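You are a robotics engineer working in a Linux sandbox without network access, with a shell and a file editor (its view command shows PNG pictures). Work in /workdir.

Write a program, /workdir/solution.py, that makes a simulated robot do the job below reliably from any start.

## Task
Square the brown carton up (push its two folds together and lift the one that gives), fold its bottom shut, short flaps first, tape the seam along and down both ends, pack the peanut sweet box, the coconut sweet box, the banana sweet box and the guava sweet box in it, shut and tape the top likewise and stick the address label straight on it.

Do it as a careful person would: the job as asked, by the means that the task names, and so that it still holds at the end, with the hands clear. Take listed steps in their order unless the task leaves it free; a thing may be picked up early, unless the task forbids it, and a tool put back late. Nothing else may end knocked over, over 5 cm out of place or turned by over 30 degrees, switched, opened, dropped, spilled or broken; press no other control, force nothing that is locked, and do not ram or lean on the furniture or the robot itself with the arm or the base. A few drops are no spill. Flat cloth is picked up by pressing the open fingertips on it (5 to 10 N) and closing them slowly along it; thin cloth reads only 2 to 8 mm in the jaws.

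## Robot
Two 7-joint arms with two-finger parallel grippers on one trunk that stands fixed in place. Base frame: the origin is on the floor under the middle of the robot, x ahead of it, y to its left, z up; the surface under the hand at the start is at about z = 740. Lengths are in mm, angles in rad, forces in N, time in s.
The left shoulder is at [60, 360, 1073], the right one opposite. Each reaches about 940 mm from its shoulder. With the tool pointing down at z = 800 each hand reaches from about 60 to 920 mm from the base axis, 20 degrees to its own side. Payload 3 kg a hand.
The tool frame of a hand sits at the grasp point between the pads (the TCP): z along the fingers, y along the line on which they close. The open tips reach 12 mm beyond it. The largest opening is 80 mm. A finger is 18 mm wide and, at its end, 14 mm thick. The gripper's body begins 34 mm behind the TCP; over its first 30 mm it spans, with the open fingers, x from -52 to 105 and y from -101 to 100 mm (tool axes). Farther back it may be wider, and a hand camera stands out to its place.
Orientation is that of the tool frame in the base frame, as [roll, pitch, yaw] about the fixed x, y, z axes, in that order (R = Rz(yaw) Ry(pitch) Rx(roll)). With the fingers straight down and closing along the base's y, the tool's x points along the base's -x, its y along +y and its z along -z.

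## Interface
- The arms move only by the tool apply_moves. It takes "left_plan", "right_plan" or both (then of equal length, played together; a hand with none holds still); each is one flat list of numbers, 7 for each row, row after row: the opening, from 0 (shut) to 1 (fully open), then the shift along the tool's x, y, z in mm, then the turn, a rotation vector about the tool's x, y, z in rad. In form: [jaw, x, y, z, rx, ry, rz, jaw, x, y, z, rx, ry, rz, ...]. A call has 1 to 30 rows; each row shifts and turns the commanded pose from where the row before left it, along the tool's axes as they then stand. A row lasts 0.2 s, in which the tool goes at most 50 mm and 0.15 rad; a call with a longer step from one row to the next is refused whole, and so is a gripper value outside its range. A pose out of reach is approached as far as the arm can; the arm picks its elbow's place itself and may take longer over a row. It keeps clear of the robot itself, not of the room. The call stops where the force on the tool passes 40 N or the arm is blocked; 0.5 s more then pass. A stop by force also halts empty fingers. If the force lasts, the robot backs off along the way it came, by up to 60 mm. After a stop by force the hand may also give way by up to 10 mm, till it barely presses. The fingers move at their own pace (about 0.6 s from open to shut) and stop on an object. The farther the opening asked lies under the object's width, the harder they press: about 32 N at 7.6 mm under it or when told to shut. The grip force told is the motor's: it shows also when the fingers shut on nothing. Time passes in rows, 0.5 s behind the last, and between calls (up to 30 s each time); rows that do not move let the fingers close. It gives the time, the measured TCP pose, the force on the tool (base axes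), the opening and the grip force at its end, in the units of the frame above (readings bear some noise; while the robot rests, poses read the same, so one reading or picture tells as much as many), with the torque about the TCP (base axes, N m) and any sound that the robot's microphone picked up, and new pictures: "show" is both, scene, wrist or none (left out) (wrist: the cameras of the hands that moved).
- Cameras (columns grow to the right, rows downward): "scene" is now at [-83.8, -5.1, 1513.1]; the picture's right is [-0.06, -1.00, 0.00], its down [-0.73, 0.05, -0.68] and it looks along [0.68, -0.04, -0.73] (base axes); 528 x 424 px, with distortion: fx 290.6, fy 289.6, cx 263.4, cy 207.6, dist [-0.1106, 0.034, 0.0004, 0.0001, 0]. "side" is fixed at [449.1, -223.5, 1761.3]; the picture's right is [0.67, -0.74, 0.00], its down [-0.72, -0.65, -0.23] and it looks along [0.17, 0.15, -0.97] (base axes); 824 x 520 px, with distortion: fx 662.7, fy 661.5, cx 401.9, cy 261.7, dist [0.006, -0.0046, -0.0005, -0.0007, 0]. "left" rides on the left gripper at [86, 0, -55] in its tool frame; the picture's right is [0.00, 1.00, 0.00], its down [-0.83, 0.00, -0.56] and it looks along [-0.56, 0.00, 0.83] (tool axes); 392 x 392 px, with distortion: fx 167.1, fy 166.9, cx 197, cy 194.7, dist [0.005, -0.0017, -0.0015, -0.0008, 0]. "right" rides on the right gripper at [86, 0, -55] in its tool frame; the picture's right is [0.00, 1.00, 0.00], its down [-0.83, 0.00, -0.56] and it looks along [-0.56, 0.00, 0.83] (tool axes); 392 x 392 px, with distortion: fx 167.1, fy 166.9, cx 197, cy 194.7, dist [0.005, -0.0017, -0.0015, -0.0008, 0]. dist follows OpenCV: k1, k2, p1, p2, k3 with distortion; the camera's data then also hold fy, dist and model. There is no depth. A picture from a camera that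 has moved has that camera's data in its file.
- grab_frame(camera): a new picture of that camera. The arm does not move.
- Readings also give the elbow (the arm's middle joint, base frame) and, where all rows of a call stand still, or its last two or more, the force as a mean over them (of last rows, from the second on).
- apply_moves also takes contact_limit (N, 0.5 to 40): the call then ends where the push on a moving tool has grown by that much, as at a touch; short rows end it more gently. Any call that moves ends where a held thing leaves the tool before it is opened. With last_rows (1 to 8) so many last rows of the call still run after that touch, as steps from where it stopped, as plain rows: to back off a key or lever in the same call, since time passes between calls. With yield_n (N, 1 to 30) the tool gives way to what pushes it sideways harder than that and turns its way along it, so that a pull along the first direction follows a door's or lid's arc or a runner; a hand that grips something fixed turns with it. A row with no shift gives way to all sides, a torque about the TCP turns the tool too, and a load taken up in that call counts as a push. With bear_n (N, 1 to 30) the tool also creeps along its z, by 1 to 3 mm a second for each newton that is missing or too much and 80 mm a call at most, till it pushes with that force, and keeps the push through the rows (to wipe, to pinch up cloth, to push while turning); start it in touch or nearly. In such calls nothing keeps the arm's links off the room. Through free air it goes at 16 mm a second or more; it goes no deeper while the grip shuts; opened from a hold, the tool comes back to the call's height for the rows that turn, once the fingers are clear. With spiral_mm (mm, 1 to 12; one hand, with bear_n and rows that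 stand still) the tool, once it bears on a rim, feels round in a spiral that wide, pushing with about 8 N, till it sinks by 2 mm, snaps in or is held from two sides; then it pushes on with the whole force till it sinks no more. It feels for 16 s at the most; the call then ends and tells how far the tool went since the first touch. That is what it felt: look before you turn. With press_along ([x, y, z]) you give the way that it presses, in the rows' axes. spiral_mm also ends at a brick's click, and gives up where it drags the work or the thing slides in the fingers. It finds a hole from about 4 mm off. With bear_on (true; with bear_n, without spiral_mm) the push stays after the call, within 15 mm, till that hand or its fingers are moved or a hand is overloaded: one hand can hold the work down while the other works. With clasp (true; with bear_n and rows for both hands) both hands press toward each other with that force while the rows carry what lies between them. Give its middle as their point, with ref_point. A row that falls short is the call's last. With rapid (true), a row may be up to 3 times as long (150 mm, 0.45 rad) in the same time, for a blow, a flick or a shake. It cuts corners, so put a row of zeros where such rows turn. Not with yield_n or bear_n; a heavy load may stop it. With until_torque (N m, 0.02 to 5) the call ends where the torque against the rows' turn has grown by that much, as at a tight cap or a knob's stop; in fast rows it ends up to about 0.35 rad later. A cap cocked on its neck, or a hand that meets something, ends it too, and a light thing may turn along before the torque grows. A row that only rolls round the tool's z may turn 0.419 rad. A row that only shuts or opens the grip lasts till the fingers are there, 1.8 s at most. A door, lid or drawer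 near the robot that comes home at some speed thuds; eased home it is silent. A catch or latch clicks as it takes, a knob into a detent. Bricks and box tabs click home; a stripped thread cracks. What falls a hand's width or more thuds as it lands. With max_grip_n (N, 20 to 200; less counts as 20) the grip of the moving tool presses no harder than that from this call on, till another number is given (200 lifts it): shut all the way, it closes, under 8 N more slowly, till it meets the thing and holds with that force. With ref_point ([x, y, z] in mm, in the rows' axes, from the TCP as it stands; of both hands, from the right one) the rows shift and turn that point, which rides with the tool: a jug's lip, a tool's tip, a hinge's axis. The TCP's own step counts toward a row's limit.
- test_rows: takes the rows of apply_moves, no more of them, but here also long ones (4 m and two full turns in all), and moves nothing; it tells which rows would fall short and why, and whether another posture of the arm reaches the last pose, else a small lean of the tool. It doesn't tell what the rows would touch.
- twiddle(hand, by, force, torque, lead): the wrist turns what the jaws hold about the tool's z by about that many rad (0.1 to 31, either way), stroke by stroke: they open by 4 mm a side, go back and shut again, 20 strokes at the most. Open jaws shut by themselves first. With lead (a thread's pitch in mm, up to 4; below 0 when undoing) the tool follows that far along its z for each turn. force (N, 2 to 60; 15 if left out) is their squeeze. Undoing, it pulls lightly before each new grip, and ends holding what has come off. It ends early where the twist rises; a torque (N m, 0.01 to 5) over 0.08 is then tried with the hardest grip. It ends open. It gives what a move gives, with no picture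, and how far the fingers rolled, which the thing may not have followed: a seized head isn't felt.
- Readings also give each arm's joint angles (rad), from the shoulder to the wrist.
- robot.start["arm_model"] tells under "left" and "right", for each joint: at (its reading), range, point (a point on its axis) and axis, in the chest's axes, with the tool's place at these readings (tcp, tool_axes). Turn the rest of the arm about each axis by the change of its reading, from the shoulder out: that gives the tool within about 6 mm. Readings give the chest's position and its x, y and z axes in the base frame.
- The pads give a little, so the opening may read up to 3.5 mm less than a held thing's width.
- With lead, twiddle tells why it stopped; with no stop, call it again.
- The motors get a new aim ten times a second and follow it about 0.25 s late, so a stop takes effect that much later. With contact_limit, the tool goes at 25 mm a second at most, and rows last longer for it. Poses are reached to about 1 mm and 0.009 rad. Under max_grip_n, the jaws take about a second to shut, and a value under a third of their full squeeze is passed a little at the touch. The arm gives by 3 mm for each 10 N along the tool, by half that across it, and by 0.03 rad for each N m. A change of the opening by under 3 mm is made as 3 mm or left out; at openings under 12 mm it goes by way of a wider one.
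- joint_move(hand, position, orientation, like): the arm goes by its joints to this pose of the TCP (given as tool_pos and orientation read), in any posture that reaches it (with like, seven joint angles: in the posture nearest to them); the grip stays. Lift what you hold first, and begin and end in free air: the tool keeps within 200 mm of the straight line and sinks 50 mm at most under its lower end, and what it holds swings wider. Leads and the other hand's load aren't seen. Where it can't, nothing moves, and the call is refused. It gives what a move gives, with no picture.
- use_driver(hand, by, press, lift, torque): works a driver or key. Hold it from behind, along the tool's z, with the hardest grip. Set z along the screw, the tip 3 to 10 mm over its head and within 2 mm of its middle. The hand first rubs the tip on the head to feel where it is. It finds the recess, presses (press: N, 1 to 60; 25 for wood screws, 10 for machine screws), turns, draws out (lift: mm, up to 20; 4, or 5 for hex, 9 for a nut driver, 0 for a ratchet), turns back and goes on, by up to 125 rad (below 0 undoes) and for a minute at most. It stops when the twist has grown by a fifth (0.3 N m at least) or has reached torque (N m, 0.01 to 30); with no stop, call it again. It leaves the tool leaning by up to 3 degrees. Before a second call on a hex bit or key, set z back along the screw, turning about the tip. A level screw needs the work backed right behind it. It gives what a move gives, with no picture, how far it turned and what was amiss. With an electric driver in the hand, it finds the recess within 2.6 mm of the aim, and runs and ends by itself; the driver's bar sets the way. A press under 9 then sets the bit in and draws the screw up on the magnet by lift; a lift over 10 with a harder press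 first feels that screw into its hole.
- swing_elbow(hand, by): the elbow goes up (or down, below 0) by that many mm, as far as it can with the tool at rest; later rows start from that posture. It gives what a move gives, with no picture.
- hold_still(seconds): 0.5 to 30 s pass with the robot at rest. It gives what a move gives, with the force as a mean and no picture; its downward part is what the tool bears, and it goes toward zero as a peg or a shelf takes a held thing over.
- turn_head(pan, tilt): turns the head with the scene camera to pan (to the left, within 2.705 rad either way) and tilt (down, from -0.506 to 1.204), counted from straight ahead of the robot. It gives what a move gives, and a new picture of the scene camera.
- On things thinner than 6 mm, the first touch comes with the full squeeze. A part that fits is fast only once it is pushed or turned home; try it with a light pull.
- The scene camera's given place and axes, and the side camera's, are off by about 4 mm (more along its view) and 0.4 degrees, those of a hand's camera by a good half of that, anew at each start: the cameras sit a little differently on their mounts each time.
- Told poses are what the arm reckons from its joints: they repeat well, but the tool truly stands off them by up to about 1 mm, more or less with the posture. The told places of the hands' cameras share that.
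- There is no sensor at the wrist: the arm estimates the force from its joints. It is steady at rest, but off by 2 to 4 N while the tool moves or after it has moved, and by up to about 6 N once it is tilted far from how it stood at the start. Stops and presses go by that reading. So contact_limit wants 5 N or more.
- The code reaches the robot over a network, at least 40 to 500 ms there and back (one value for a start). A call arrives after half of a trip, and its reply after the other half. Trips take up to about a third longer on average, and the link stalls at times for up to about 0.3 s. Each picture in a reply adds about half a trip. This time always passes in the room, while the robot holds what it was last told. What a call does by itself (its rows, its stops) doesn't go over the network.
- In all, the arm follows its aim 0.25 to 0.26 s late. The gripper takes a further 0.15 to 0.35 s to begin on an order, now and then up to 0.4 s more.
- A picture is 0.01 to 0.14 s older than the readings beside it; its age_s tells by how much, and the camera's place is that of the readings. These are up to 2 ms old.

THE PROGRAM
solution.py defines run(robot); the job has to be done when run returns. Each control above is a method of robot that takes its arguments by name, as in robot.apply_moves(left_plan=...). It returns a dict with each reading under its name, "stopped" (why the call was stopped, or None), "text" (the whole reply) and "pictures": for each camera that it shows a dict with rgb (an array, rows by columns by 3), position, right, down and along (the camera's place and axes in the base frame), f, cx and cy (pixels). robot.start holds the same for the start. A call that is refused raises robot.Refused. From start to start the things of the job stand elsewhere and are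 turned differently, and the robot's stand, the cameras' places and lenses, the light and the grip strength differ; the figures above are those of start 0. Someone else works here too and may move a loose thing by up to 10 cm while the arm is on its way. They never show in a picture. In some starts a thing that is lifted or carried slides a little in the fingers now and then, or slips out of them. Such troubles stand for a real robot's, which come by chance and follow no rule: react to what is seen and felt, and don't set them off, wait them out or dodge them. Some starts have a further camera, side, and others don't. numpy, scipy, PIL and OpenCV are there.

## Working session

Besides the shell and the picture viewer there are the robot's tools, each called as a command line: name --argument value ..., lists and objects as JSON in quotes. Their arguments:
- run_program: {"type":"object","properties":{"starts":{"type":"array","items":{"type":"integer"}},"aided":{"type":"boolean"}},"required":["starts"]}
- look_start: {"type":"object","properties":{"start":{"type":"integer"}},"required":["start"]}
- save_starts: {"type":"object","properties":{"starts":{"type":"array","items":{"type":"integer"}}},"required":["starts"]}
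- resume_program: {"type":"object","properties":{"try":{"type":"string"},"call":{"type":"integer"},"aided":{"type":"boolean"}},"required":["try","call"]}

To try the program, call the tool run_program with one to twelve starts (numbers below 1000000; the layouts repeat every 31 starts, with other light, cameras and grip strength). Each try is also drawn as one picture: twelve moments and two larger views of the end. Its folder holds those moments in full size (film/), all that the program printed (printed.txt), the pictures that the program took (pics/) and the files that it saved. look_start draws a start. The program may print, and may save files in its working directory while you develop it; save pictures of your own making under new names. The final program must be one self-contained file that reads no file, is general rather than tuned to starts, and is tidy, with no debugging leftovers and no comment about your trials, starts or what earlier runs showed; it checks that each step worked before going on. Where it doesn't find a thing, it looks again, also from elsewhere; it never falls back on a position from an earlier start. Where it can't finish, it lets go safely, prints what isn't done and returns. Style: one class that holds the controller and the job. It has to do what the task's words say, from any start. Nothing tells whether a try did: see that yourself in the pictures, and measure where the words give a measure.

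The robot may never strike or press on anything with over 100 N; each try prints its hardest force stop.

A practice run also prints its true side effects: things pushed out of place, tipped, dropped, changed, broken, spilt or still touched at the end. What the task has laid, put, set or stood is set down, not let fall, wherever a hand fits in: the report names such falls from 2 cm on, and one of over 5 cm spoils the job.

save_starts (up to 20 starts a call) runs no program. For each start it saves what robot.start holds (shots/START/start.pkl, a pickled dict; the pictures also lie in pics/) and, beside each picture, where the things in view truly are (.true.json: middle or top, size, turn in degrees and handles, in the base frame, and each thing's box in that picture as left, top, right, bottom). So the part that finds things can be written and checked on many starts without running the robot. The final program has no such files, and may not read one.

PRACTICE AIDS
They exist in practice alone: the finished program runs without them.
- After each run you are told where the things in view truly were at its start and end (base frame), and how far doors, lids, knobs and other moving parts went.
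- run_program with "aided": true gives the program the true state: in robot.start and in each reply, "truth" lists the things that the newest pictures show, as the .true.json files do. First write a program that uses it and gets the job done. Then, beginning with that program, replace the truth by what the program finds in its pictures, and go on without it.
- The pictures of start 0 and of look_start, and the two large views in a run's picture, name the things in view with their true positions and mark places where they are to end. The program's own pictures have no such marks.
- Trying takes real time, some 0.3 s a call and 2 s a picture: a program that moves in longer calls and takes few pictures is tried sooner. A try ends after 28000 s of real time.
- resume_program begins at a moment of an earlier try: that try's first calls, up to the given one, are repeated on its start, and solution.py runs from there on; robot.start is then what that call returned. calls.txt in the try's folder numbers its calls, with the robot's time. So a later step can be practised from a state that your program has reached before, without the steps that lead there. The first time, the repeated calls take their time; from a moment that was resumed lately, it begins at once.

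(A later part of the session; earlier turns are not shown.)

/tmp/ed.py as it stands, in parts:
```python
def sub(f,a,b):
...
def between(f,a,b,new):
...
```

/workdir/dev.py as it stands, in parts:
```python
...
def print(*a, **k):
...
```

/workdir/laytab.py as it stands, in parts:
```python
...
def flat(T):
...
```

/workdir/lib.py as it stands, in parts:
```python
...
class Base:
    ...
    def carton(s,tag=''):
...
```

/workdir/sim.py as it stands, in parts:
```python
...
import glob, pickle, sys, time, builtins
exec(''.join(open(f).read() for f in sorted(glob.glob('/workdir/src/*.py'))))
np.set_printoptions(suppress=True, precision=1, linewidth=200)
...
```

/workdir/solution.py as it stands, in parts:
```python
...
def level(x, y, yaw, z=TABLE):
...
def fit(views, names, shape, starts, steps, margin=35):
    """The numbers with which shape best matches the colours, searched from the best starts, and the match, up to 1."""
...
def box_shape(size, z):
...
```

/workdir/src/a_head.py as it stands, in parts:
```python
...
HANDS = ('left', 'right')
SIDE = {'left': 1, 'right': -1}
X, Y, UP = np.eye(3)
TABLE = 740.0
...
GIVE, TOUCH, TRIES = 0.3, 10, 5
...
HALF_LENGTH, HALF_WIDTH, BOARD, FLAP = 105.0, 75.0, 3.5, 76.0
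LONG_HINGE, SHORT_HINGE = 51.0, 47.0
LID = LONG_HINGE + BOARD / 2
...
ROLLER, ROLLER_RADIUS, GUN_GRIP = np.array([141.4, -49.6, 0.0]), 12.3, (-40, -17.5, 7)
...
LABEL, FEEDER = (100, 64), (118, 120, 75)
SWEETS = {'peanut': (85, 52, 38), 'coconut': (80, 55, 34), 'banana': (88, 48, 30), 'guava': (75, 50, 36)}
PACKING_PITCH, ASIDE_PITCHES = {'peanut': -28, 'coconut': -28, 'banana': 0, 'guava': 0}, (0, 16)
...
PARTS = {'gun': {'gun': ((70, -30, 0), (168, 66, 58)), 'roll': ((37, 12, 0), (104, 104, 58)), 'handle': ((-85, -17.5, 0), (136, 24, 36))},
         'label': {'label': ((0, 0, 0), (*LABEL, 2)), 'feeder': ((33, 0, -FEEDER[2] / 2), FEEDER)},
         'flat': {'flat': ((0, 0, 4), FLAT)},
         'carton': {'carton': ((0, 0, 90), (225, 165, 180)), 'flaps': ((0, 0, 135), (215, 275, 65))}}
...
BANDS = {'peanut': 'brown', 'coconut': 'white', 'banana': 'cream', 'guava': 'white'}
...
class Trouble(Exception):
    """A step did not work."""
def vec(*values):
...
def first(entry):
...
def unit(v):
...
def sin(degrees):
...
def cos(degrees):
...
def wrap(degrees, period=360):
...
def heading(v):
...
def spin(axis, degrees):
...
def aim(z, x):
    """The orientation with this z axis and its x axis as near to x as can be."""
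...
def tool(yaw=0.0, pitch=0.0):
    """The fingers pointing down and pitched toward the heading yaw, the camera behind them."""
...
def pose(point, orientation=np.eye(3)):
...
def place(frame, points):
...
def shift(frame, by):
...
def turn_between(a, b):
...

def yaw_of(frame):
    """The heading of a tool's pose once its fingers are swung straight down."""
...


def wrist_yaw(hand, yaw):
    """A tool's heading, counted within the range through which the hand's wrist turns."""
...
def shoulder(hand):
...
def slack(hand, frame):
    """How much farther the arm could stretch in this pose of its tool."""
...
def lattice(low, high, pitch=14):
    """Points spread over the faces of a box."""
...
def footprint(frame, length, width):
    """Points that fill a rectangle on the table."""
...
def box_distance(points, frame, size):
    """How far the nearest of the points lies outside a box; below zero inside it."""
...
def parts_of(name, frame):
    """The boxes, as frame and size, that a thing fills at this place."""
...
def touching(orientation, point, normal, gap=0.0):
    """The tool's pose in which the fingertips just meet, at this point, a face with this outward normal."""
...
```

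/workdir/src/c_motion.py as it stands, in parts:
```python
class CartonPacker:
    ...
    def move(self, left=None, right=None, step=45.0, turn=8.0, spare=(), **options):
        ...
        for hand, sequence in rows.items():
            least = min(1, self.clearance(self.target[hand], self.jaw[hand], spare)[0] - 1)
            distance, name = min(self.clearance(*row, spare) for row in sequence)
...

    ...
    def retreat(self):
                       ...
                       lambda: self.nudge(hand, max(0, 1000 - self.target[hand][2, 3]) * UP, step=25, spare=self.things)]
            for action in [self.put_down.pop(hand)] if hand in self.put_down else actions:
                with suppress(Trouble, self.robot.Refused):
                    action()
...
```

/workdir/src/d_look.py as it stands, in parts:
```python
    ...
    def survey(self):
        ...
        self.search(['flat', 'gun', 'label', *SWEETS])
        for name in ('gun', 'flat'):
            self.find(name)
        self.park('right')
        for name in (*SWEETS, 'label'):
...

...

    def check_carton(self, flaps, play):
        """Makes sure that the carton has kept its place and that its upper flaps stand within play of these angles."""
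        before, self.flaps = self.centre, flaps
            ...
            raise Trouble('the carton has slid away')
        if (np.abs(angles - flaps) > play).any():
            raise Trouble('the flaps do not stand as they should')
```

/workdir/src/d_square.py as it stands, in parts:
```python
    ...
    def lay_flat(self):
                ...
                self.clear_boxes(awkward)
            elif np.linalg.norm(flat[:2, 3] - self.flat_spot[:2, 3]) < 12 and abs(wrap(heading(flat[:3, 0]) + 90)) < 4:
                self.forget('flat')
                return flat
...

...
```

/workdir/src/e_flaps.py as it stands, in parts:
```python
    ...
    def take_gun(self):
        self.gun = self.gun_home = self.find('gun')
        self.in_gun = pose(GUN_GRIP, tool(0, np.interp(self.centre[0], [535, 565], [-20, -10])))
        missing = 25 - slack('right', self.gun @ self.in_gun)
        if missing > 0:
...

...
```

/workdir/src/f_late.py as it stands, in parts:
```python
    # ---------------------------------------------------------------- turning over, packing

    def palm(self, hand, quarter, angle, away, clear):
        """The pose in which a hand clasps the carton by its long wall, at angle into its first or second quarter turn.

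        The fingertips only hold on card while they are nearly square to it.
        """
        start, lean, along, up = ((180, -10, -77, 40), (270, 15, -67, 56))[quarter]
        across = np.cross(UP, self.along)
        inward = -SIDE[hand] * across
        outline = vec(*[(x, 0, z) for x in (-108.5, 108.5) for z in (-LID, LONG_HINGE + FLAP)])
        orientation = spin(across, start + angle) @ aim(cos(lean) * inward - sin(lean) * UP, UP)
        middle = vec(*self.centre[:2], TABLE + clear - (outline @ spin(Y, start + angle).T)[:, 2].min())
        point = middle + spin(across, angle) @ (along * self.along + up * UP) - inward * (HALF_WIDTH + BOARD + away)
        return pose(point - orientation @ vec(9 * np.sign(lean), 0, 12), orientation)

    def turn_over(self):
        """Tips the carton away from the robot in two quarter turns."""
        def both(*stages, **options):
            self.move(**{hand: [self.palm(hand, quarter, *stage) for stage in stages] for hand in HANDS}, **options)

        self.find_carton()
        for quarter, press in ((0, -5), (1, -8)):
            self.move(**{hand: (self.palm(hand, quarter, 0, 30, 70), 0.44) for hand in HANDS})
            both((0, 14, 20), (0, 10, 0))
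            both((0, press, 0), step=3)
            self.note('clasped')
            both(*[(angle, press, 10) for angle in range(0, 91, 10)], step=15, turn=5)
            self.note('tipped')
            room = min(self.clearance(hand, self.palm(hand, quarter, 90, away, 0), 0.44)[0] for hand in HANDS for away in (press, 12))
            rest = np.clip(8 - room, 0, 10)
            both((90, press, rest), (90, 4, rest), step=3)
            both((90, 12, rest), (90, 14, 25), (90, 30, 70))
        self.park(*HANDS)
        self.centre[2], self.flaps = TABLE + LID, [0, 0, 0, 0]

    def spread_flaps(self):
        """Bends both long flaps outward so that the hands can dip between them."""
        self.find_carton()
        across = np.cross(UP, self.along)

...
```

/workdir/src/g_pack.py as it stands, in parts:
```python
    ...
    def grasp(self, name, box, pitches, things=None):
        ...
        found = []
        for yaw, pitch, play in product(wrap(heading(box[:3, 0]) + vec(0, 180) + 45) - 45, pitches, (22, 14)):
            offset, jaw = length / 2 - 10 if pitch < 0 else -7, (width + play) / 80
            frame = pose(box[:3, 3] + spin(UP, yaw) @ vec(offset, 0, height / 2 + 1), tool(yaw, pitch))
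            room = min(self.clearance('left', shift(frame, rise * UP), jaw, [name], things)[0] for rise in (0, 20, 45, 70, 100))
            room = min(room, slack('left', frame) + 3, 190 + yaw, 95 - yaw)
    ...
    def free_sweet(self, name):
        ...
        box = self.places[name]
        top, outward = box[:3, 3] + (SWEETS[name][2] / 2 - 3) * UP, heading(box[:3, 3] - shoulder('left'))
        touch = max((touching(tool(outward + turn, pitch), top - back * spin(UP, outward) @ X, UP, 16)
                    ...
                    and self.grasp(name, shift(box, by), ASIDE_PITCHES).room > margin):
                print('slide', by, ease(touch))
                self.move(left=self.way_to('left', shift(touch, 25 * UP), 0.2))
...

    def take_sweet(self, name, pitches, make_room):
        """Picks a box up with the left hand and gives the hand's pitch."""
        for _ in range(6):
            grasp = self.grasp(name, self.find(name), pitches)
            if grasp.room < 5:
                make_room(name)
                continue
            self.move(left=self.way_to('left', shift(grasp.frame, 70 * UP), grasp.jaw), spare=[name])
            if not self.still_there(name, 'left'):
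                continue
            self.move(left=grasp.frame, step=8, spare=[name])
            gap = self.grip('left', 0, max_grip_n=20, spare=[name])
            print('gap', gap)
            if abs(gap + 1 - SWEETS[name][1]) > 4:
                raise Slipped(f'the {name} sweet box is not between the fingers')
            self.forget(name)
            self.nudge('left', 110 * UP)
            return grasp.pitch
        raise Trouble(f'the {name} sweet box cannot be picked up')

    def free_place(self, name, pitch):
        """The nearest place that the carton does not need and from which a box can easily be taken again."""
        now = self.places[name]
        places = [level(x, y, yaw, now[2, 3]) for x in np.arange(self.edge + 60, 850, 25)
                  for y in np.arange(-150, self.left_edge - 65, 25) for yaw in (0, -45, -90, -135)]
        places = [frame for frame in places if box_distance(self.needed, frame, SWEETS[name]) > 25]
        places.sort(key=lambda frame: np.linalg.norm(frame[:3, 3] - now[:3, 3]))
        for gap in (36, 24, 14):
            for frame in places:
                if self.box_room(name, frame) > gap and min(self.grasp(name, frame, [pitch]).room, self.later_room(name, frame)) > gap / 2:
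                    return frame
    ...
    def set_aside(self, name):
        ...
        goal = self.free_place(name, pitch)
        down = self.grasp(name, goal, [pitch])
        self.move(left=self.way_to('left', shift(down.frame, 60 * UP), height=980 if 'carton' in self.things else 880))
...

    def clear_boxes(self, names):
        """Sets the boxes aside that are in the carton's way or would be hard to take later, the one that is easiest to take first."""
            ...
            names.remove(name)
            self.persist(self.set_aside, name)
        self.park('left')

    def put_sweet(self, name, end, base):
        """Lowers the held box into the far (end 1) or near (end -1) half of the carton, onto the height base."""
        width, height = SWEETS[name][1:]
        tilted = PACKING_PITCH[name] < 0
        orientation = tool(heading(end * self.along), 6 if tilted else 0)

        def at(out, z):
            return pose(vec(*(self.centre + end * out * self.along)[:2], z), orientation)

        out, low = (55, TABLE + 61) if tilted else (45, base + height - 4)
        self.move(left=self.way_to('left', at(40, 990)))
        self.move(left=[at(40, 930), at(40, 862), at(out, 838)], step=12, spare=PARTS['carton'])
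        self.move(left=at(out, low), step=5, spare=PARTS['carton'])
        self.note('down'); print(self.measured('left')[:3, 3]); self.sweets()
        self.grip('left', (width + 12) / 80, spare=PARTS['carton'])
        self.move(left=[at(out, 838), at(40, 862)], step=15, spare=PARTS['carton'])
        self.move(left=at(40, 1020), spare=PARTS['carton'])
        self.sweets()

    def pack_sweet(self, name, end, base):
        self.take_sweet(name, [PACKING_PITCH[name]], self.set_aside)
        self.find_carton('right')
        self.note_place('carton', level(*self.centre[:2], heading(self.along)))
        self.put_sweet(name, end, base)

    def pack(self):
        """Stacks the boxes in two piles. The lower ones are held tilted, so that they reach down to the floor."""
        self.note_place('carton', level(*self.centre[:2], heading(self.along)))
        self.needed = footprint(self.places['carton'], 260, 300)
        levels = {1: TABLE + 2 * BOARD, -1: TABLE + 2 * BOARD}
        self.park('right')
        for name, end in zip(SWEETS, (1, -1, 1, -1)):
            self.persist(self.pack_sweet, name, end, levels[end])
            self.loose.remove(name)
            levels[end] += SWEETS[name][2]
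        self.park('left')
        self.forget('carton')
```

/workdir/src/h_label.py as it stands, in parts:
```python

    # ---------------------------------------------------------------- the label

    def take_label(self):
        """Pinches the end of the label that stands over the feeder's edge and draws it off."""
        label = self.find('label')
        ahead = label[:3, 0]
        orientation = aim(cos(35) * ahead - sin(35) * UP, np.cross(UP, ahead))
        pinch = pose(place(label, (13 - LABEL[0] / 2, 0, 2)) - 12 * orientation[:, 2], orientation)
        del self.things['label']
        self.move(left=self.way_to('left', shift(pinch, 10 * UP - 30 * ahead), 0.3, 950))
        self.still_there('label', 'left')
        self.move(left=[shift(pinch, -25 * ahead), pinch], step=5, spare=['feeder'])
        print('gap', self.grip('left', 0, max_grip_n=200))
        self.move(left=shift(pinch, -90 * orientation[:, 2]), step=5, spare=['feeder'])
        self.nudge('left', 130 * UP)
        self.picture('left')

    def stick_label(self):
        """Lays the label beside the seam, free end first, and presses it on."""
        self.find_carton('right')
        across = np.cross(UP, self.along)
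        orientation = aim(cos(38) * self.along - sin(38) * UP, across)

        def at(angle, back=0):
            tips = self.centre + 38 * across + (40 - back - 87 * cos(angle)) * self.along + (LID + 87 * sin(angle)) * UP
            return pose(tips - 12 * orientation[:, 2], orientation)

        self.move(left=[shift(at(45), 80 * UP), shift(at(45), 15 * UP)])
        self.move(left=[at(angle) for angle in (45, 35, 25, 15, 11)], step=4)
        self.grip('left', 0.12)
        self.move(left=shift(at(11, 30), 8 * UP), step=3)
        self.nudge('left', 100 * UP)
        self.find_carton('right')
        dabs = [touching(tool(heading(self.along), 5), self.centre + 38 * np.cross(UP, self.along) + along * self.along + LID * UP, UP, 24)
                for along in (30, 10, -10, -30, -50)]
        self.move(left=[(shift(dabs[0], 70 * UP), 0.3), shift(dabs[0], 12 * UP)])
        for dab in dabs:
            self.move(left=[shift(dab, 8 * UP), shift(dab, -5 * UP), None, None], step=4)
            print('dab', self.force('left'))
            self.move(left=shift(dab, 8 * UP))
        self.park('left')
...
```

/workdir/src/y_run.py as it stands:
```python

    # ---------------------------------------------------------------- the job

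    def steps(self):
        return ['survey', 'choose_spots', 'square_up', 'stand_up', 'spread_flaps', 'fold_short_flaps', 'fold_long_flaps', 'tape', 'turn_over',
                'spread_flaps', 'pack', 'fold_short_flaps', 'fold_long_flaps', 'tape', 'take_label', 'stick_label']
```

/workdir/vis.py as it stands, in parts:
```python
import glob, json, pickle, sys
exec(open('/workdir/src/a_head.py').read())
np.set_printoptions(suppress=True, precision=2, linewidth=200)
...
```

```bash
cd /workdir; cat > /tmp/rw2.py <<'EOF'
exec(open('/tmp/ed.py').read())
sub('c_motion.py', "            for action in [self.put_down.pop(hand)] if hand in self.put_down else actions:\n", "            for action in [self.put_down.pop(hand), *actions] if hand in self.put_down else actions:\n")
open('/workdir/src/e_flaps.py', 'w').write('''    # ---------------------------------------------------------------- the flaps

    def spread_flaps(self):
        """Bends both long flaps outward so that the hands can dip between them."""
        across = np.cross(UP, self.along)

        def push(hand, angle):
            outward = SIDE[hand] * across
            point, _ = on_flap(self.centre + HALF_WIDTH * outward + LONG_HINGE * UP, outward, angle, 56)
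            orientation = aim(-cos(25) * UP - sin(25) * outward, outward)
            return pose(point - orientation @ vec(9, 0, 12), orientation)

        self.move(**{h: [(shift(push(h, -20), 70 * UP), 0.6), push(h, -20)] for h in HANDS})
        self.move(**{h: [push(h, angle) for angle in range(-10, 81, 10)] for h in HANDS}, step=6)
        self.wait(3)
        self.move(**{h: [push(h, 60), push(h, 40), shift(push(h, 30), 120 * UP)] for h in HANDS}, step=20)
        self.check_carton([-42, -42, 0, 0])

    def fold_short_flaps(self):
        """Bends both short flaps in, past level. The hands pass beside each other if the arms would meet."""
        outward, across = {'left': -self.along, 'right': self.along}, np.cross(UP, self.along)

        def push(hand, angle, back=0, apart=0):
            hinge = self.centre + (HALF_LENGTH + BOARD / 2) * outward[hand] + SHORT_HINGE * UP
            point, normal = on_flap(hinge, -outward[hand], angle, np.interp(angle, [0, 55, 85], [62, 55, 42]))
            point += np.interp(angle, [30, 75], [0, apart]) * SIDE[hand] * across
            lean = 30 if hand == 'left' else np.interp(angle, [0, 20, 80], [2, 8, 15])
            return touching(tool(heading(-outward[hand]), lean), point + back * normal, normal)

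        def folding(apart):
            return {h: [push(h, angle, 0, apart) for angle in range(0, 106, 15)] for h in HANDS}

        aside = -130 * across + 50 * UP
        self.move(right=pose(self.centre + (60, -200, 250), tool(90)))
        self.move(**{h: [(shift(push(h, 0, 20), 90 * UP if h == 'left' else aside), 0.0), push(h, 0, 20)] for h in HANDS})
        self.move(**{h: push(h, 0, 6) for h in HANDS}, step=15)
        apart = next((apart for apart in (0, 8, 16) if self.reachable(**folding(apart))), 24)
        self.move(**folding(apart), step=6)
        self.wait(12)
        self.move(**{h: [push(h, 80, 0, apart), push(h, 60, 0, apart), push(h, 45, 10, apart), shift(push(h, 45, 10, apart), 70 * UP)]
                     for h in HANDS}, step=20)
        self.move(left=shift(self.target['left'], 200 * Y), right=pose(self.centre + (30, -200, 250), tool(90)))
        self.check_carton([*self.flaps[:2], 63, 63])

    def fold_long_flaps(self):
        """The right hand keeps the short flaps down until the left long flap lies over them."""
        across = np.cross(UP, self.along)

        def push(hand, angle, back=0):
            outward = SIDE[hand] * across
            hinge = self.centre + (HALF_WIDTH + BOARD / 2) * outward + LONG_HINGE * UP
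            point, normal = on_flap(hinge, -outward, angle, np.interp(angle, [0, 25, 50, 80], [66, 64, 58, 50]))
            return touching(tool(heading(-outward), 35), point + back * normal, normal, 48)

        def fold(hand, back):
            ready = shift(push(hand, -60), back * SIDE[hand] * across)
            self.move(**{hand: [(shift(ready, 90 * UP), 0.6), ready]})
            self.move(**{hand: [push(hand, angle) for angle in range(-60, 51, 10)]}, step=6)

        holder = pose(self.centre - 44 * across + (SHORT_HINGE - 2) * UP, tool(heading(across)))
        self.move(right=[(shift(holder, 150 * UP), 1.0), shift(holder, 70 * UP)])
        self.move(right=holder, step=8)
        fold('left', 22)
        self.move(right=shift(holder, 140 * UP))
        fold('right', 42)
        self.move(**{h: [push(h, angle) for angle in (60, 70, 80, 92)] for h in HANDS}, step=5)
        self.wait(8)
        self.move(**{h: [push(h, 70), push(h, 50), push(h, 35), shift(push(h, 35), 80 * UP)] for h in HANDS}, step=15)
        self.check_carton([53, 53, 90, 90])

    def hold_seam(self):
        """The left hand presses both long flaps shut near the robot's end of the seam."""
        hold = touching(tool(heading(self.along), 10), self.centre - 65 * self.along + LID * UP, UP, 80)
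        self.move(left=[(shift(hold, 130 * UP), 1.0), shift(hold, 70 * UP)])
        rest = self.force('left')[2]
        self.move(left=shift(hold, 8 * UP), step=8)
        self.grip('left', 0.3)
        self.move(left=shift(hold, -7 * UP), step=3)
        if self.force('left')[2] - rest < 4:
            raise Trouble('the flaps are not under the fingers')

    # ---------------------------------------------------------------- the tape gun

    def grip_gun(self, in_gun):
        grasp = self.gun @ in_gun
        self.move(right=self.way_to('right', shift(grasp, 45 * UP), 0.6))
        self.confirm('gun', 'right')
        self.move(right=grasp, step=10, spare=PARTS['gun'], contact_limit=TOUCH)
        self.confirm('gun', 'right')
        self.forget('gun')
        if not 19 < self.grip('right', 0, max_grip_n=200) < 26:
            raise Trouble('the handle of the tape gun is not between the fingers')

    def release_gun(self):
        self.grip('right', 0.6)
        self.nudge('right', 60 * UP)
        self.note_place('gun', self.gun)

    def slide_gun(self, goal):
        """Takes the lying gun by its handle and slides it to goal. Fingers that lean forward reach farther."""
        outline = np.vstack([place(frame, lattice(-vec(*size) / 2, vec(*size) / 2, 40)) for frame, size in parts_of('gun', np.eye(4)).values()])
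        others = [box for name, box in self.things.items() if name not in PARTS['gun']]
        way = self.sliding_way(self.gun, goal, lambda frames: min(box_distance(np.vstack([place(frame, outline) for frame in frames]), *box)
                                                                  for box in others))
        for yaw, pitch in ((0, 15), (0, 0), (180, 0)):
            in_gun = pose(GUN_GRIP, tool(yaw, pitch))
            if self.reachable(right=[*self.way_to('right', way[0] @ in_gun), *[frame @ in_gun for frame in way[2::2] + way[-1:]]]):
                self.grip_gun(in_gun)
                self.move(right=[frame @ in_gun for frame in way[1:]], step=10, turn=4)
                self.gun = goal
                self.release_gun()
                self.gun = self.find('gun')
                return
        raise Trouble('the tape gun lies out of reach')

    def fetch_gun(self):
        """Finds the gun, and slides it if it lies too far out or has left its place."""
        self.gun = goal = self.find('gun')
        self.in_gun = pose(GUN_GRIP, tool(0, np.interp(self.centre[0], [535, 565], [-20, -10])))
        distance, angle = offset(self.gun, self.gun_home)
        if distance > 120 or angle > 40:
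            goal = self.gun_home
        missing = 25 - slack('right', goal @ self.in_gun)
        if missing > 0:
            goal = shift(goal, (1.2 * missing + 8) * unit((shoulder('right') - goal[:3, 3]) * (1, 1, 0)))
        if goal is not self.gun:
            self.slide_gun(goal)

    def gun_way(self):
        """Stands the gun up beside the carton. Its nose stays on the table, or it would droop in the fingers."""
        upright = gun_frame(vec(max(600, self.edge + 50), min(self.centre[1] - 200, -420), 0), -UP, -X)
        rim = ROLLER + vec(*[(ROLLER_RADIUS * cos(a), ROLLER_RADIUS * sin(a), z) for a in range(0, 360, 15) for z in (-29, 27)])
        way = []
        for part in np.linspace(0, 1, 10):
            orientation = self.gun[:3, :3] @ cv2.Rodrigues(part * turn_between(self.gun, upright))[0]
            roller = (1 - part) * place(self.gun, ROLLER) + part * place(upright, ROLLER)
            frame = pose(roller - orientation @ ROLLER, orientation)
            rise = TABLE + np.interp(part, [0, 0.1, 0.7, 1], [0, 0.5, 1.5, 8]) - place(frame, rim)[:, 2].min()
            way.append(shift(frame, rise * UP) @ self.in_gun)
        return way

    def take_gun(self):
        """Stands the gun up, sets its roller on the table to learn how far it stands out of the fingers, and lifts it."""
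        self.grip_gun(self.in_gun)
        way = self.gun_way()
        self.put_down['right'] = self.put_gun_down
        self.move(right=way[1:], step=20, turn=4)
        self.in_gun = shift(self.in_gun, (way[-1][2, 3] - 8 - self.press('right', 7, 24)) * X)
        self.nudge('right', (self.centre[2] - TABLE + 88) * UP)

    def put_gun_down(self):
        way = self.gun_way()[::-1]
        over = shift(way[0], (self.centre[2] - TABLE + 80) * UP)
        self.nudge('right', max(0, self.centre[2] + LID + 30 - self.roller()[2]) * UP, step=20)
        self.move(right=[over, shift(way[0], 25 * UP)])
        self.move(right=way, step=20, turn=4)
        self.put_down.pop('right', None)
        self.release_gun()
        self.park('right')

    def return_gun(self):
        self.gun = self.find('gun')
        for _ in range(3):
            distance, angle = offset(self.gun, self.gun_home)
            if distance < 20 and angle < 10:
                return self.park('right')
            self.slide_gun(self.gun_home)
        raise Trouble('the tape gun does not go back to its place')

    def roller(self):
        return place(self.target['right'] @ np.linalg.inv(self.in_gun), ROLLER)

    def run_tape(self):
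        """Rolls the tape up the far end, along the seam toward the robot and down the near end; tells whether it was heard to run on all three.

        The roller is aimed a few mm inside the card, and less so at the two edges, where it would jam. At the near end
        the gun is tilted as far as the arm allows, so that the push does not twist it in the fingers.
        """
        across, end, wall = np.cross(UP, self.along), HALF_LENGTH + BOARD, HALF_LENGTH + BOARD + 3 - self.bite

        def at(along, up, tilt):
            roller = self.centre + along * self.along + (LID + up) * UP
            return gun_frame(roller, -sin(tilt) * self.along - cos(tilt) * UP, sin(tilt) * UP - cos(tilt) * self.along) @ self.in_gun

        def roll(*stages, step=5):
            self.heard = []
            self.move(right=[at(*stage) for stage in stages], step=step)
            return self.heard.count('rip')

        roll((end + 35, 50, -8), (end + 25, -47, -8), step=30)
        far = roll((end + 14, -47, -8), (wall, -44, -8), step=3) + roll((wall, 3, -8))
        roll((end + 2, 10, -8), (end - 2, 12, -8), step=3)
        top = roll((end - 12, 9.5, -8), (end - 22, 7.5, -8), (45, 7.5 - self.bite / 2, -8))
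        side = touching(tool(heading(-across), 30), self.centre + 58 * across + LID * UP, UP, 80)
        lifted = shift(self.target['left'], 40 * UP)
        self.move(left=[lifted, shift(lifted, 120 * across), (shift(side, 40 * across + 40 * UP), 1.0), shift(side, 8 * UP)])
        self.move(left=shift(side, -9 * UP), step=3)
        top += roll((-30, 7 - self.bite / 2, -18), (-end, 6, -45))
        away = [at(-end - 24, 10, -42), at(-end + 15, 70, -25)]
        tilt = next((tilt for tilt in (-66, -62, -58, -54)
                     if self.reachable(right=[at(-end - 11, 0, tilt), at(-end - 24, -44, tilt), *away])), -50)
        roll((-end - 10, 5, -50), (-end - 11, -1, tilt), step=3)
        near = roll((-end - 8, -9, tilt), (-wall - 2, -16, tilt), step=3) + roll((-wall - 2, -44, tilt))
        roll((-end - 22, -44, tilt))
        self.move(right=away, left=[shift(side, 40 * UP), shift(side, 150 * across + 100 * UP)], step=25)
        return far > 0 and top > 6 and near > 0

    def tape(self):
        self.park('right')
        self.note_place('carton', level(*self.centre[:2], heading(self.along)))
        del self.things['flaps']
        try:
            self.fetch_gun()
        finally:
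            self.forget('carton')
        self.hold_seam()
        self.take_gun()
        laid = self.run_tape()
        self.flaps = [90] * 4
        self.park('left')
        self.put_gun_down()
        if not laid:
            self.bite = min(self.bite + 2, 3)
            raise Trouble('the tape does not come off the gun')
        self.check_carton([90] * 4)

''')
open('/workdir/src/f_late.py', 'w').write('''    # ---------------------------------------------------------------- turning over

    @staticmethod
    def palm(hand, base, quarter, angle, away, clear):
        """The pose in which a hand clasps the carton over base by its long wall, at angle into its first or second quarter turn.

        The fingertips only hold on card while they are nearly square to it.
        """
        start, lean, along, up = ((180, -10, -77, 40), (270, 15, -67, 56))[quarter]
        inward = -SIDE[hand] * Y
        outline = vec(*[(x, 0, z) for x in (-HALF_LENGTH - BOARD, HALF_LENGTH + BOARD) for z in (-LID, LONG_HINGE + FLAP)])
        orientation = spin(Y, start + angle) @ aim(cos(lean) * inward - sin(lean) * UP, UP)
        middle = (clear - (outline @ spin(Y, start + angle).T)[:, 2].min()) * UP
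        point = middle + spin(Y, angle) @ (along, 0, up) - inward * (HALF_WIDTH + BOARD + away)
        return base @ pose(point - orientation @ vec(9 * np.sign(lean), 0, 12), orientation)

    def tip_over(self, quarter):
        """Clasps the carton, tips it away from the robot by a quarter turn and sets it straight on its spot."""
        start, goal, press = vec(*self.centre[:2], heading(self.along)), vec(*self.spot, 0), (-5, -8)[quarter]

        def at(hand, angle, away, clear):
            return self.palm(hand, level(*start + (goal - start) * angle / 90), quarter, angle, away, clear)

        def both(*stages, **options):
            self.move(**{hand: [at(hand, *stage) for stage in stages] for hand in HANDS}, **options)

        self.move(**{hand: (at(hand, 0, 30, 70), 0.44) for hand in HANDS})
        both((0, 14, 20), (0, 10, 0))
        both((0, press, 0), step=3)
        if (self.force('left') - self.force('right'))[1] / 2 < 6:
            raise Trouble('the carton is not between the hands')
        both(*[(angle, press, 10) for angle in range(0, 91, 10)], step=15, turn=5)
        self.centre[:2], self.along, self.flaps = self.spot, X, None
        self.quarters.remove(quarter)
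        room = min(self.clearance(at(hand, 90, away, 0), 0.44)[0] for hand in HANDS for away in (press, 12))
        rest = np.clip(8 - room, 0, 10)
        both((90, press, rest), (90, 4, rest), step=3)
        both((90, 12, rest), (90, 14, 25), (90, 30, 70))

    def turn_over(self):
        while self.quarters:
            self.tip_over(self.quarters[0])
        self.park(*HANDS)
        self.centre[2] = TABLE + LID
        self.check_carton([0] * 4)

''')
f = 'g_pack.py'
s = open('/workdir/src/' + f).read().lstrip('\n').replace("self.clearance('left', ", "self.clearance(")
open('/workdir/src/' + f, 'w').write(s)
sub(f, "product(wrap(heading(box[:3, 0]) + vec(0, 180) + 45) - 45, pitches", "product(wrist_yaw('left', heading(box[:3, 0]) + vec(0, 180)), pitches")
sub(f, "(SWEETS[name][2] / 2 - 3) * UP", "SWEETS[name][2] / 2 * UP")
between(f, "                print('slide'", "                self.nudge('left', 100", '''                self.move(left=self.way_to('left', shift(touch, 50 * UP), 0.2))
                self.move(left=shift(touch, 6 * UP), step=8, spare=[name], contact_limit=TOUCH)
                self.confirm(name, 'left')
                self.press('left', 7, 14, spare=[name])
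                self.nudge('left', by, step=8, spare=[name])
''')
between(f, "    def take_sweet", "    def free_place", '''    def take_sweet(self, name, pitches, make_room):
        """Picks a box up with the left hand and gives the hand's pitch."""
        for _ in range(4):
            grasp = self.grasp(name, self.find(name), pitches)
            if grasp.room >= 5:
                break
            make_room(name)
        else:
            raise Trouble(f'the {name} sweet box cannot be picked up')
        self.move(left=self.way_to('left', shift(grasp.frame, 70 * UP), grasp.jaw), spare=[name])
        self.confirm(name, 'left')
        self.move(left=grasp.frame, step=8, spare=[name], contact_limit=TOUCH)
        self.confirm(name, 'left')
        if abs(self.grip('left', 0, max_grip_n=20, spare=[name]) + 1 - SWEETS[name][1]) > 4:
            raise Trouble(f'the {name} sweet box is not between the fingers')
        self.forget(name)
        self.put_down['left'] = partial(self.set_down, name, self.places[name], grasp)
        self.nudge('left', 110 * UP)
        return grasp.pitch

    def set_down(self, name, box, grasp):
        """Sets the held box on the table."""
        self.move(left=self.way_to('left', shift(grasp.frame, 60 * UP), height=1000 if 'carton' in self.things else 880), spare=PARTS['carton'])
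        self.move(left=grasp.frame, step=8)
        self.put_down.pop('left', None)
        self.grip('left', grasp.jaw)
        self.nudge('left', 80 * UP)
        self.note_place(name, box)

''')
between(f, "        down = self.grasp(name, goal, [pitch])", "    def clear_boxes", "        self.set_down(name, goal, self.grasp(name, goal, [pitch]))\n\n")
sub(f, "self.persist(self.set_aside, name)", "self.set_aside(name)")
between(f, "    def put_sweet", None, '''    def put_sweet(self, name, end, base):
        """Lowers the held box into the far (end 1) or near (end -1) half of the carton, onto the height base."""
        width, height = SWEETS[name][1:]
        tilted = PACKING_PITCH[name] < 0
        orientation = tool(heading(end * self.along), 6 if tilted else 0)

        def at(out, z):
            return pose(vec(*(self.centre + end * out * self.along)[:2], z), orientation)

        out, low = (55, TABLE + 61) if tilted else (45, base + height - 4)
        self.move(left=self.way_to('left', at(40, 990)))
        self.move(left=[at(40, 930), at(40, 862), at(out, 838)], step=12, spare=PARTS['carton'])
        self.move(left=at(out, low), step=5, spare=PARTS['carton'])
        self.put_down.pop('left')
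        self.grip('left', (width + 12) / 80, spare=PARTS['carton'])
        self.move(left=[at(out, 838), at(40, 862)], step=15, spare=PARTS['carton'])
        self.move(left=at(40, 1020), spare=PARTS['carton'])

    def lies_inside(self, name, end, base):
        """Tells, looking in from above, whether a box lies in its half of the carton."""
        view = self.look_at('left', vec(*(self.centre + end * 45 * self.along)[:2], base), 300)
        shape = box_shape((*SWEETS[name][:2], 0), base + SWEETS[name][2])
        starts = [(*(self.centre + end * out * self.along)[:2], heading(self.along)) for out in (25, 45, 60)]
        (x, y, _), match = fit([view], [name, BANDS[name]], shape, starts, (6, 6, 6))
        return match > 0.2 and box_distance(vec(x, y, TABLE + 50), *self.things['carton']) < -10

    def pack(self, name):
        """Adds a box to one of two piles. The lower ones are held tilted, so that they reach down to the floor."""
        index = list(SWEETS).index(name)
        end, base = (-1) ** index, TABLE + 2 * BOARD + (list(SWEETS.values())[index - 2][2] if index > 1 else 0)
        self.note_place('carton', level(*self.centre[:2], heading(self.along)))
        self.needed = footprint(self.places['carton'], 260, 300)
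        if name in self.things or not self.lies_inside(name, end, base):
            self.take_sweet(name, [PACKING_PITCH[name]], self.set_aside)
            self.find_carton('right')
            self.note_place('carton', level(*self.centre[:2], heading(self.along)))
            self.put_sweet(name, end, base)
            if not self.lies_inside(name, end, base):
                raise Trouble(f'the {name} sweet box is not seen in the carton')
        self.loose.remove(name)
        self.forget('carton')

''')
open('/workdir/src/h_label.py', 'w').write('''    # ---------------------------------------------------------------- the label

    def take_label(self):
        """Pinches the end of the label that stands over the feeder's edge and draws it off."""
        label = self.find('label')
        ahead = label[:3, 0]
        orientation = aim(cos(35) * ahead - sin(35) * UP, np.cross(UP, ahead))
        pinch = pose(place(label, (13 - LABEL[0] / 2, 0, 2)) - 12 * orientation[:, 2], orientation)
        del self.things['label']
        self.move(left=self.way_to('left', shift(pinch, 10 * UP - 30 * ahead), 0.3, 950))
        self.confirm('label', 'left')
        self.move(left=[shift(pinch, -25 * ahead), pinch], step=5, spare=['feeder'], contact_limit=TOUCH)
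        self.confirm('label', 'left')
        if not 0.15 < self.grip('left', 0, max_grip_n=200) < 1.5:
            raise Trouble('the label is not between the fingers')
        self.move(left=shift(pinch, -90 * orientation[:, 2]), step=5, spare=['feeder'])
        self.nudge('left', 130 * UP)

    def lay_label(self):
        """Lays the label beside the seam, free end first."""
        self.take_label()
        self.find_carton('right')
        across = np.cross(UP, self.along)
        orientation = aim(cos(38) * self.along - sin(38) * UP, across)

        def at(angle, back=0):
            tips = self.centre + 38 * across + (40 - back - 87 * cos(angle)) * self.along + (LID + 87 * sin(angle)) * UP
            return pose(tips - 12 * orientation[:, 2], orientation)

        self.move(left=[shift(at(45), 80 * UP), shift(at(45), 15 * UP)])
        self.move(left=[at(angle) for angle in (45, 35, 25, 15, 11)], step=4)
        self.grip('left', 0.12)
        self.move(left=shift(at(11, 30), 8 * UP), step=3)
        self.nudge('left', 100 * UP)
        self.find_stuck_label()

    def find_stuck_label(self):
        """The frame of the label on the carton."""
        top = self.centre + LID * UP
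        starts = [(*top[:2] + (x, y), heading(self.along)) for x in (-30, 0, 30) for y in (0, 38)]
        (x, y, yaw), match = fit([self.look_at('left', top, 260)], ['white'], box_shape((*LABEL, 0), top[2]), starts, (6, 6, 4))
        if match < 0.3:
            raise Trouble('the label is not seen on the carton')
        return level(x, y, yaw, top[2])

    def press_label(self):
        """Dabs the label on from end to end."""
        self.find_carton()
        self.park('right')
        label = self.find_stuck_label()
        dabs = [touching(tool(heading(label[:3, 0]), 5), place(label, (along, 0, 0)), UP, 24) for along in (40, 20, 0, -20, -40)]
        self.move(left=[(shift(dabs[0], 70 * UP), 0.3), shift(dabs[0], 12 * UP)])
        for dab in dabs:
            self.move(left=[shift(dab, 8 * UP), shift(dab, -5 * UP), None, None, shift(dab, 8 * UP)], step=4)
        skew = wrap(heading(self.find_stuck_label()[:3, 0]) - heading(self.along), 180)
        self.park('left')
        if abs(skew) > 8:
            print(f'The label sits askew by {abs(skew):.0f} degrees.')

''')
open('/workdir/src/y_run.py', 'w').write('''    # ---------------------------------------------------------------- the job

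    def steps(self):
        def shut(side):
            return [(f'fold the short {side} flaps', self.fold_short_flaps), (f'fold the long {side} flaps', self.fold_long_flaps),
                    (f'tape the {side}', self.tape)]

        return [('find the things', self.survey), ('square the carton up', self.square_up), ('stand it up', self.stand_up),
                ('spread the bottom flaps', self.spread_flaps), *shut('bottom'),
                ('turn the carton over', self.turn_over), ('spread the top flaps', self.spread_flaps),
                *[(f'pack the {name} sweet box', partial(self.pack, name)) for name in SWEETS], ('see to the carton', self.resume),
                *shut('top'),
                ('put the tape gun back', self.return_gun), ('lay the label on', self.lay_label), ('press the label on', self.press_label)]

    def resume(self):
        self.park('left')
        self.find_carton()

    def persist(self, step):
        """Tries a step until it works, backing off and looking again after each trouble; gives the last trouble if it never does."""
        trouble = None
        for _ in range(TRIES):
            try:
                if trouble and self.flaps:
                    self.find_carton()
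                step()
                return None
            except (Trouble, self.robot.Refused) as error:
                trouble = error
                self.retreat()
        return trouble

    def run(self):
        steps = self.steps()
        for index, (_, step) in enumerate(steps):
            trouble = self.persist(step)
            if trouble:
                print(f'Not done ({trouble}):', ', '.join(words for words, _ in steps[index:]))
                return
        print('The carton is packed, taped and labelled.')
''')
sub('a_head.py', "def yaw_of(frame):", '''def offset(a, b):
    """The distance and the angle between two frames."""
    return np.linalg.norm(a[:3, 3] - b[:3, 3]), np.degrees(np.linalg.norm(turn_between(a, b)))


def yaw_of(frame):''')
sub('d_square.py', "            elif np.linalg.norm(flat[:2, 3] - self.flat_spot[:2, 3]) < 12 and abs(wrap(heading(flat[:3, 0]) + 90)) < 4:\n", "            elif np.less(offset(flat, self.flat_spot), (12, 4)).all():\n")
sub('e_flaps.py', '''        distance, angle = offset(self.gun, self.gun_home)
        if distance > 120 or angle > 40:
''', '''        if np.greater(offset(self.gun, self.gun_home), (120, 40)).any():
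''')
sub('e_flaps.py', '''            distance, angle = offset(self.gun, self.gun_home)
            if distance < 20 and angle < 10:
''', '''            if np.less(offset(self.gun, self.gun_home), (20, 10)).all():
''')
sub('d_look.py', '''        for name in ('gun', 'flat'):
            self.find(name)
''', '''        self.gun_home = self.find('gun')
        self.find('flat')
''')
sub('d_look.py', '''    def check_carton(self, flaps, play):
        """Makes sure that the carton has kept its place and that its upper flaps stand within play of these angles."""''', '''    def check_carton(self, flaps):
        """Makes sure that the carton has kept its place and that its upper flaps stand at about these angles."""''')
sub('d_look.py', "np.abs(angles - flaps) > play", "np.abs(angles - flaps) > 60")
EOF
python3 /tmp/rw2.py; ./mk final && python3 -m pyflakes solution.py 2>&1 | head; wc solution.py
```

```text
python3.13: No module named pyflakes
 1518  9753 79742 solution.py
```

```bash
cd /workdir; grep -h -A0 "feel" runs/08[5-9]*/out.txt runs/09*/out.txt | awk '{printf "%.1f/%.1f/%.1f  ", $2,$3,$4; if ($4>=5) print ""}' | head -30; grep -h "^press\|^squeeze\|^40 \|^25 \|^95 " runs/091*/out.txt | head -60; grep -h "clasped" runs/08[7]*/out.txt runs/091*/out.txt | sed -E 's/.*(Fl.*)/\1/'
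```

```text
3.0/3.1/0.2  0.0/0.1/0.5  -3.0/-0.1/8.1  
0.0/0.0/0.0  3.0/2.7/0.4  0.0/-0.3/0.9  -3.0/-0.1/10.3  
0.0/0.0/0.0  3.0/2.9/0.4  0.0/-0.4/0.9  -3.0/-0.6/9.2  
0.0/0.0/0.0  3.0/2.8/0.8  0.0/2.5/8.1  
0.0/0.0/0.0  3.0/2.9/0.6  0.0/-0.2/0.8  -3.0/-0.7/8.2  
0.0/0.0/0.0  3.0/2.3/-0.7  0.0/0.2/-0.2  -3.0/-0.3/6.7  
0.0/0.0/0.0  3.0/2.6/1.2  0.0/-0.3/1.8  -3.0/-0.4/8.8  
0.0/0.0/0.0  3.0/2.7/0.7  0.0/-0.8/0.0  -3.0/-1.0/7.7  
0.0/0.0/0.0  3.0/2.5/1.2  0.0/0.8/5.4  
0.0/0.0/0.0  3.0/4.0/0.4  0.0/1.4/1.2  -3.0/1.5/8.1  
0.0/0.0/0.0  3.0/2.2/2.0  0.0/-0.3/1.7  -3.0/-1.7/8.8  
0.0/0.0/0.0  3.0/2.3/1.8  0.0/-0.4/1.7  -3.0/-2.1/6.8  
0.0/0.0/0.0  3.0/2.3/1.7  0.0/-0.3/1.5  -3.0/-2.3/4.8  -6.0/-2.3/16.2  
0.0/0.0/0.0  3.0/2.4/0.8  0.0/1.0/5.4  
0.0/0.0/0.0  3.0/2.7/1.5  0.0/0.4/0.8  -3.0/0.4/10.1  
0.0/0.0/0.0  3.0/2.5/1.7  0.0/0.4/4.7  -3.0/0.4/12.8  
press [-2.9  2.9  6.4]
press [-6.2 -1.2 16. ]
squeeze [-2.3 27.3  9.5] [ -1.2 -26.3  -0.5]
25 [-0.7  4.7  0.8] [-2.4 -5.2 -1.6]
40 [-3.1  8.2  0.6] [-0.1 -4.4  0.6]
press [-0.1 -0.9  9.1]
press [-5.2 -0.9 16.2]
press [-5.6  0.2 12.8]
press [-4.9  0.7 19.1]
squeeze [-0.6 26.3  8.3] [ -0.5 -23.9   0.4]
25 [-0.7  5.9  0.7] [-0.5 -5.4  0.2]
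40 [ 1.4  6.4 -0.8] [-0.8 -2.8  1.2]
95 [1.4 6.1 2.5] [-1.5 -4.1  3.7]
press [-5.8 -2.1 14.5]
squeeze [-1.6 25.6  8.7] [  2.7 -25.5   0.8]
25 [-0.8  5.   1.5] [ 2.6 -3.3  0.3]
40 [0.7 4.4 0.2] [ 0.  -3.4 -0.9]
95 [ 0.4  2.  -0.2] [ 0.3 -4.   1. ]
press [-5.5 -2.2 19.4]
press [-5.1 -1.7 21. ]
press [-5.3 -0.5 21. ]
squeeze [-1.8 32.3  7.6] [  0.3 -33.3   0. ]
25 [-0.5  6.3 -1.8] [ 0.4 -5.2 -0.6]
40 [-2.2  6.1 -2.5] [ 0.4 -4.   0.7]
95 [-2.   2.7  3.4] [ 0.8 -4.2  0.1]
press [-4.4 -0.2 22.3]
Fl[-2.7 13.1  1.7] Fr[ 4.  -8.9 -1. ] 
Fl[-2.9 15.1  3.2] Fr[  1.4 -11.4   1.5] 
Fl[ 1.  11.4  0.4] Fr[ -0.9 -12.1  -0.2] 
Fl[ 1.8 14.3 -0.2] Fr[ -3.3 -15.5   1.6] 
Fl[-2.9  8.9  2.3] Fr[ -4.4 -13.4  -0.5] 
Fl[-3.1 11.8  2.9] Fr[ -5.8 -12.4   1.6] 
Fl[-1.9 11.8  0.2] Fr[-3.  -8.8 -2.4] snap
Fl[-0.1 13.2 -0.4] Fr[ -3.6 -10.2   0.1] 
Fl[ 0.8 13.8  1.2] Fr[-2.9 -9.   0.4] 
Fl[ 4.4 15.2  3.8] Fr[ -4.1 -11.7   3.5] 
```

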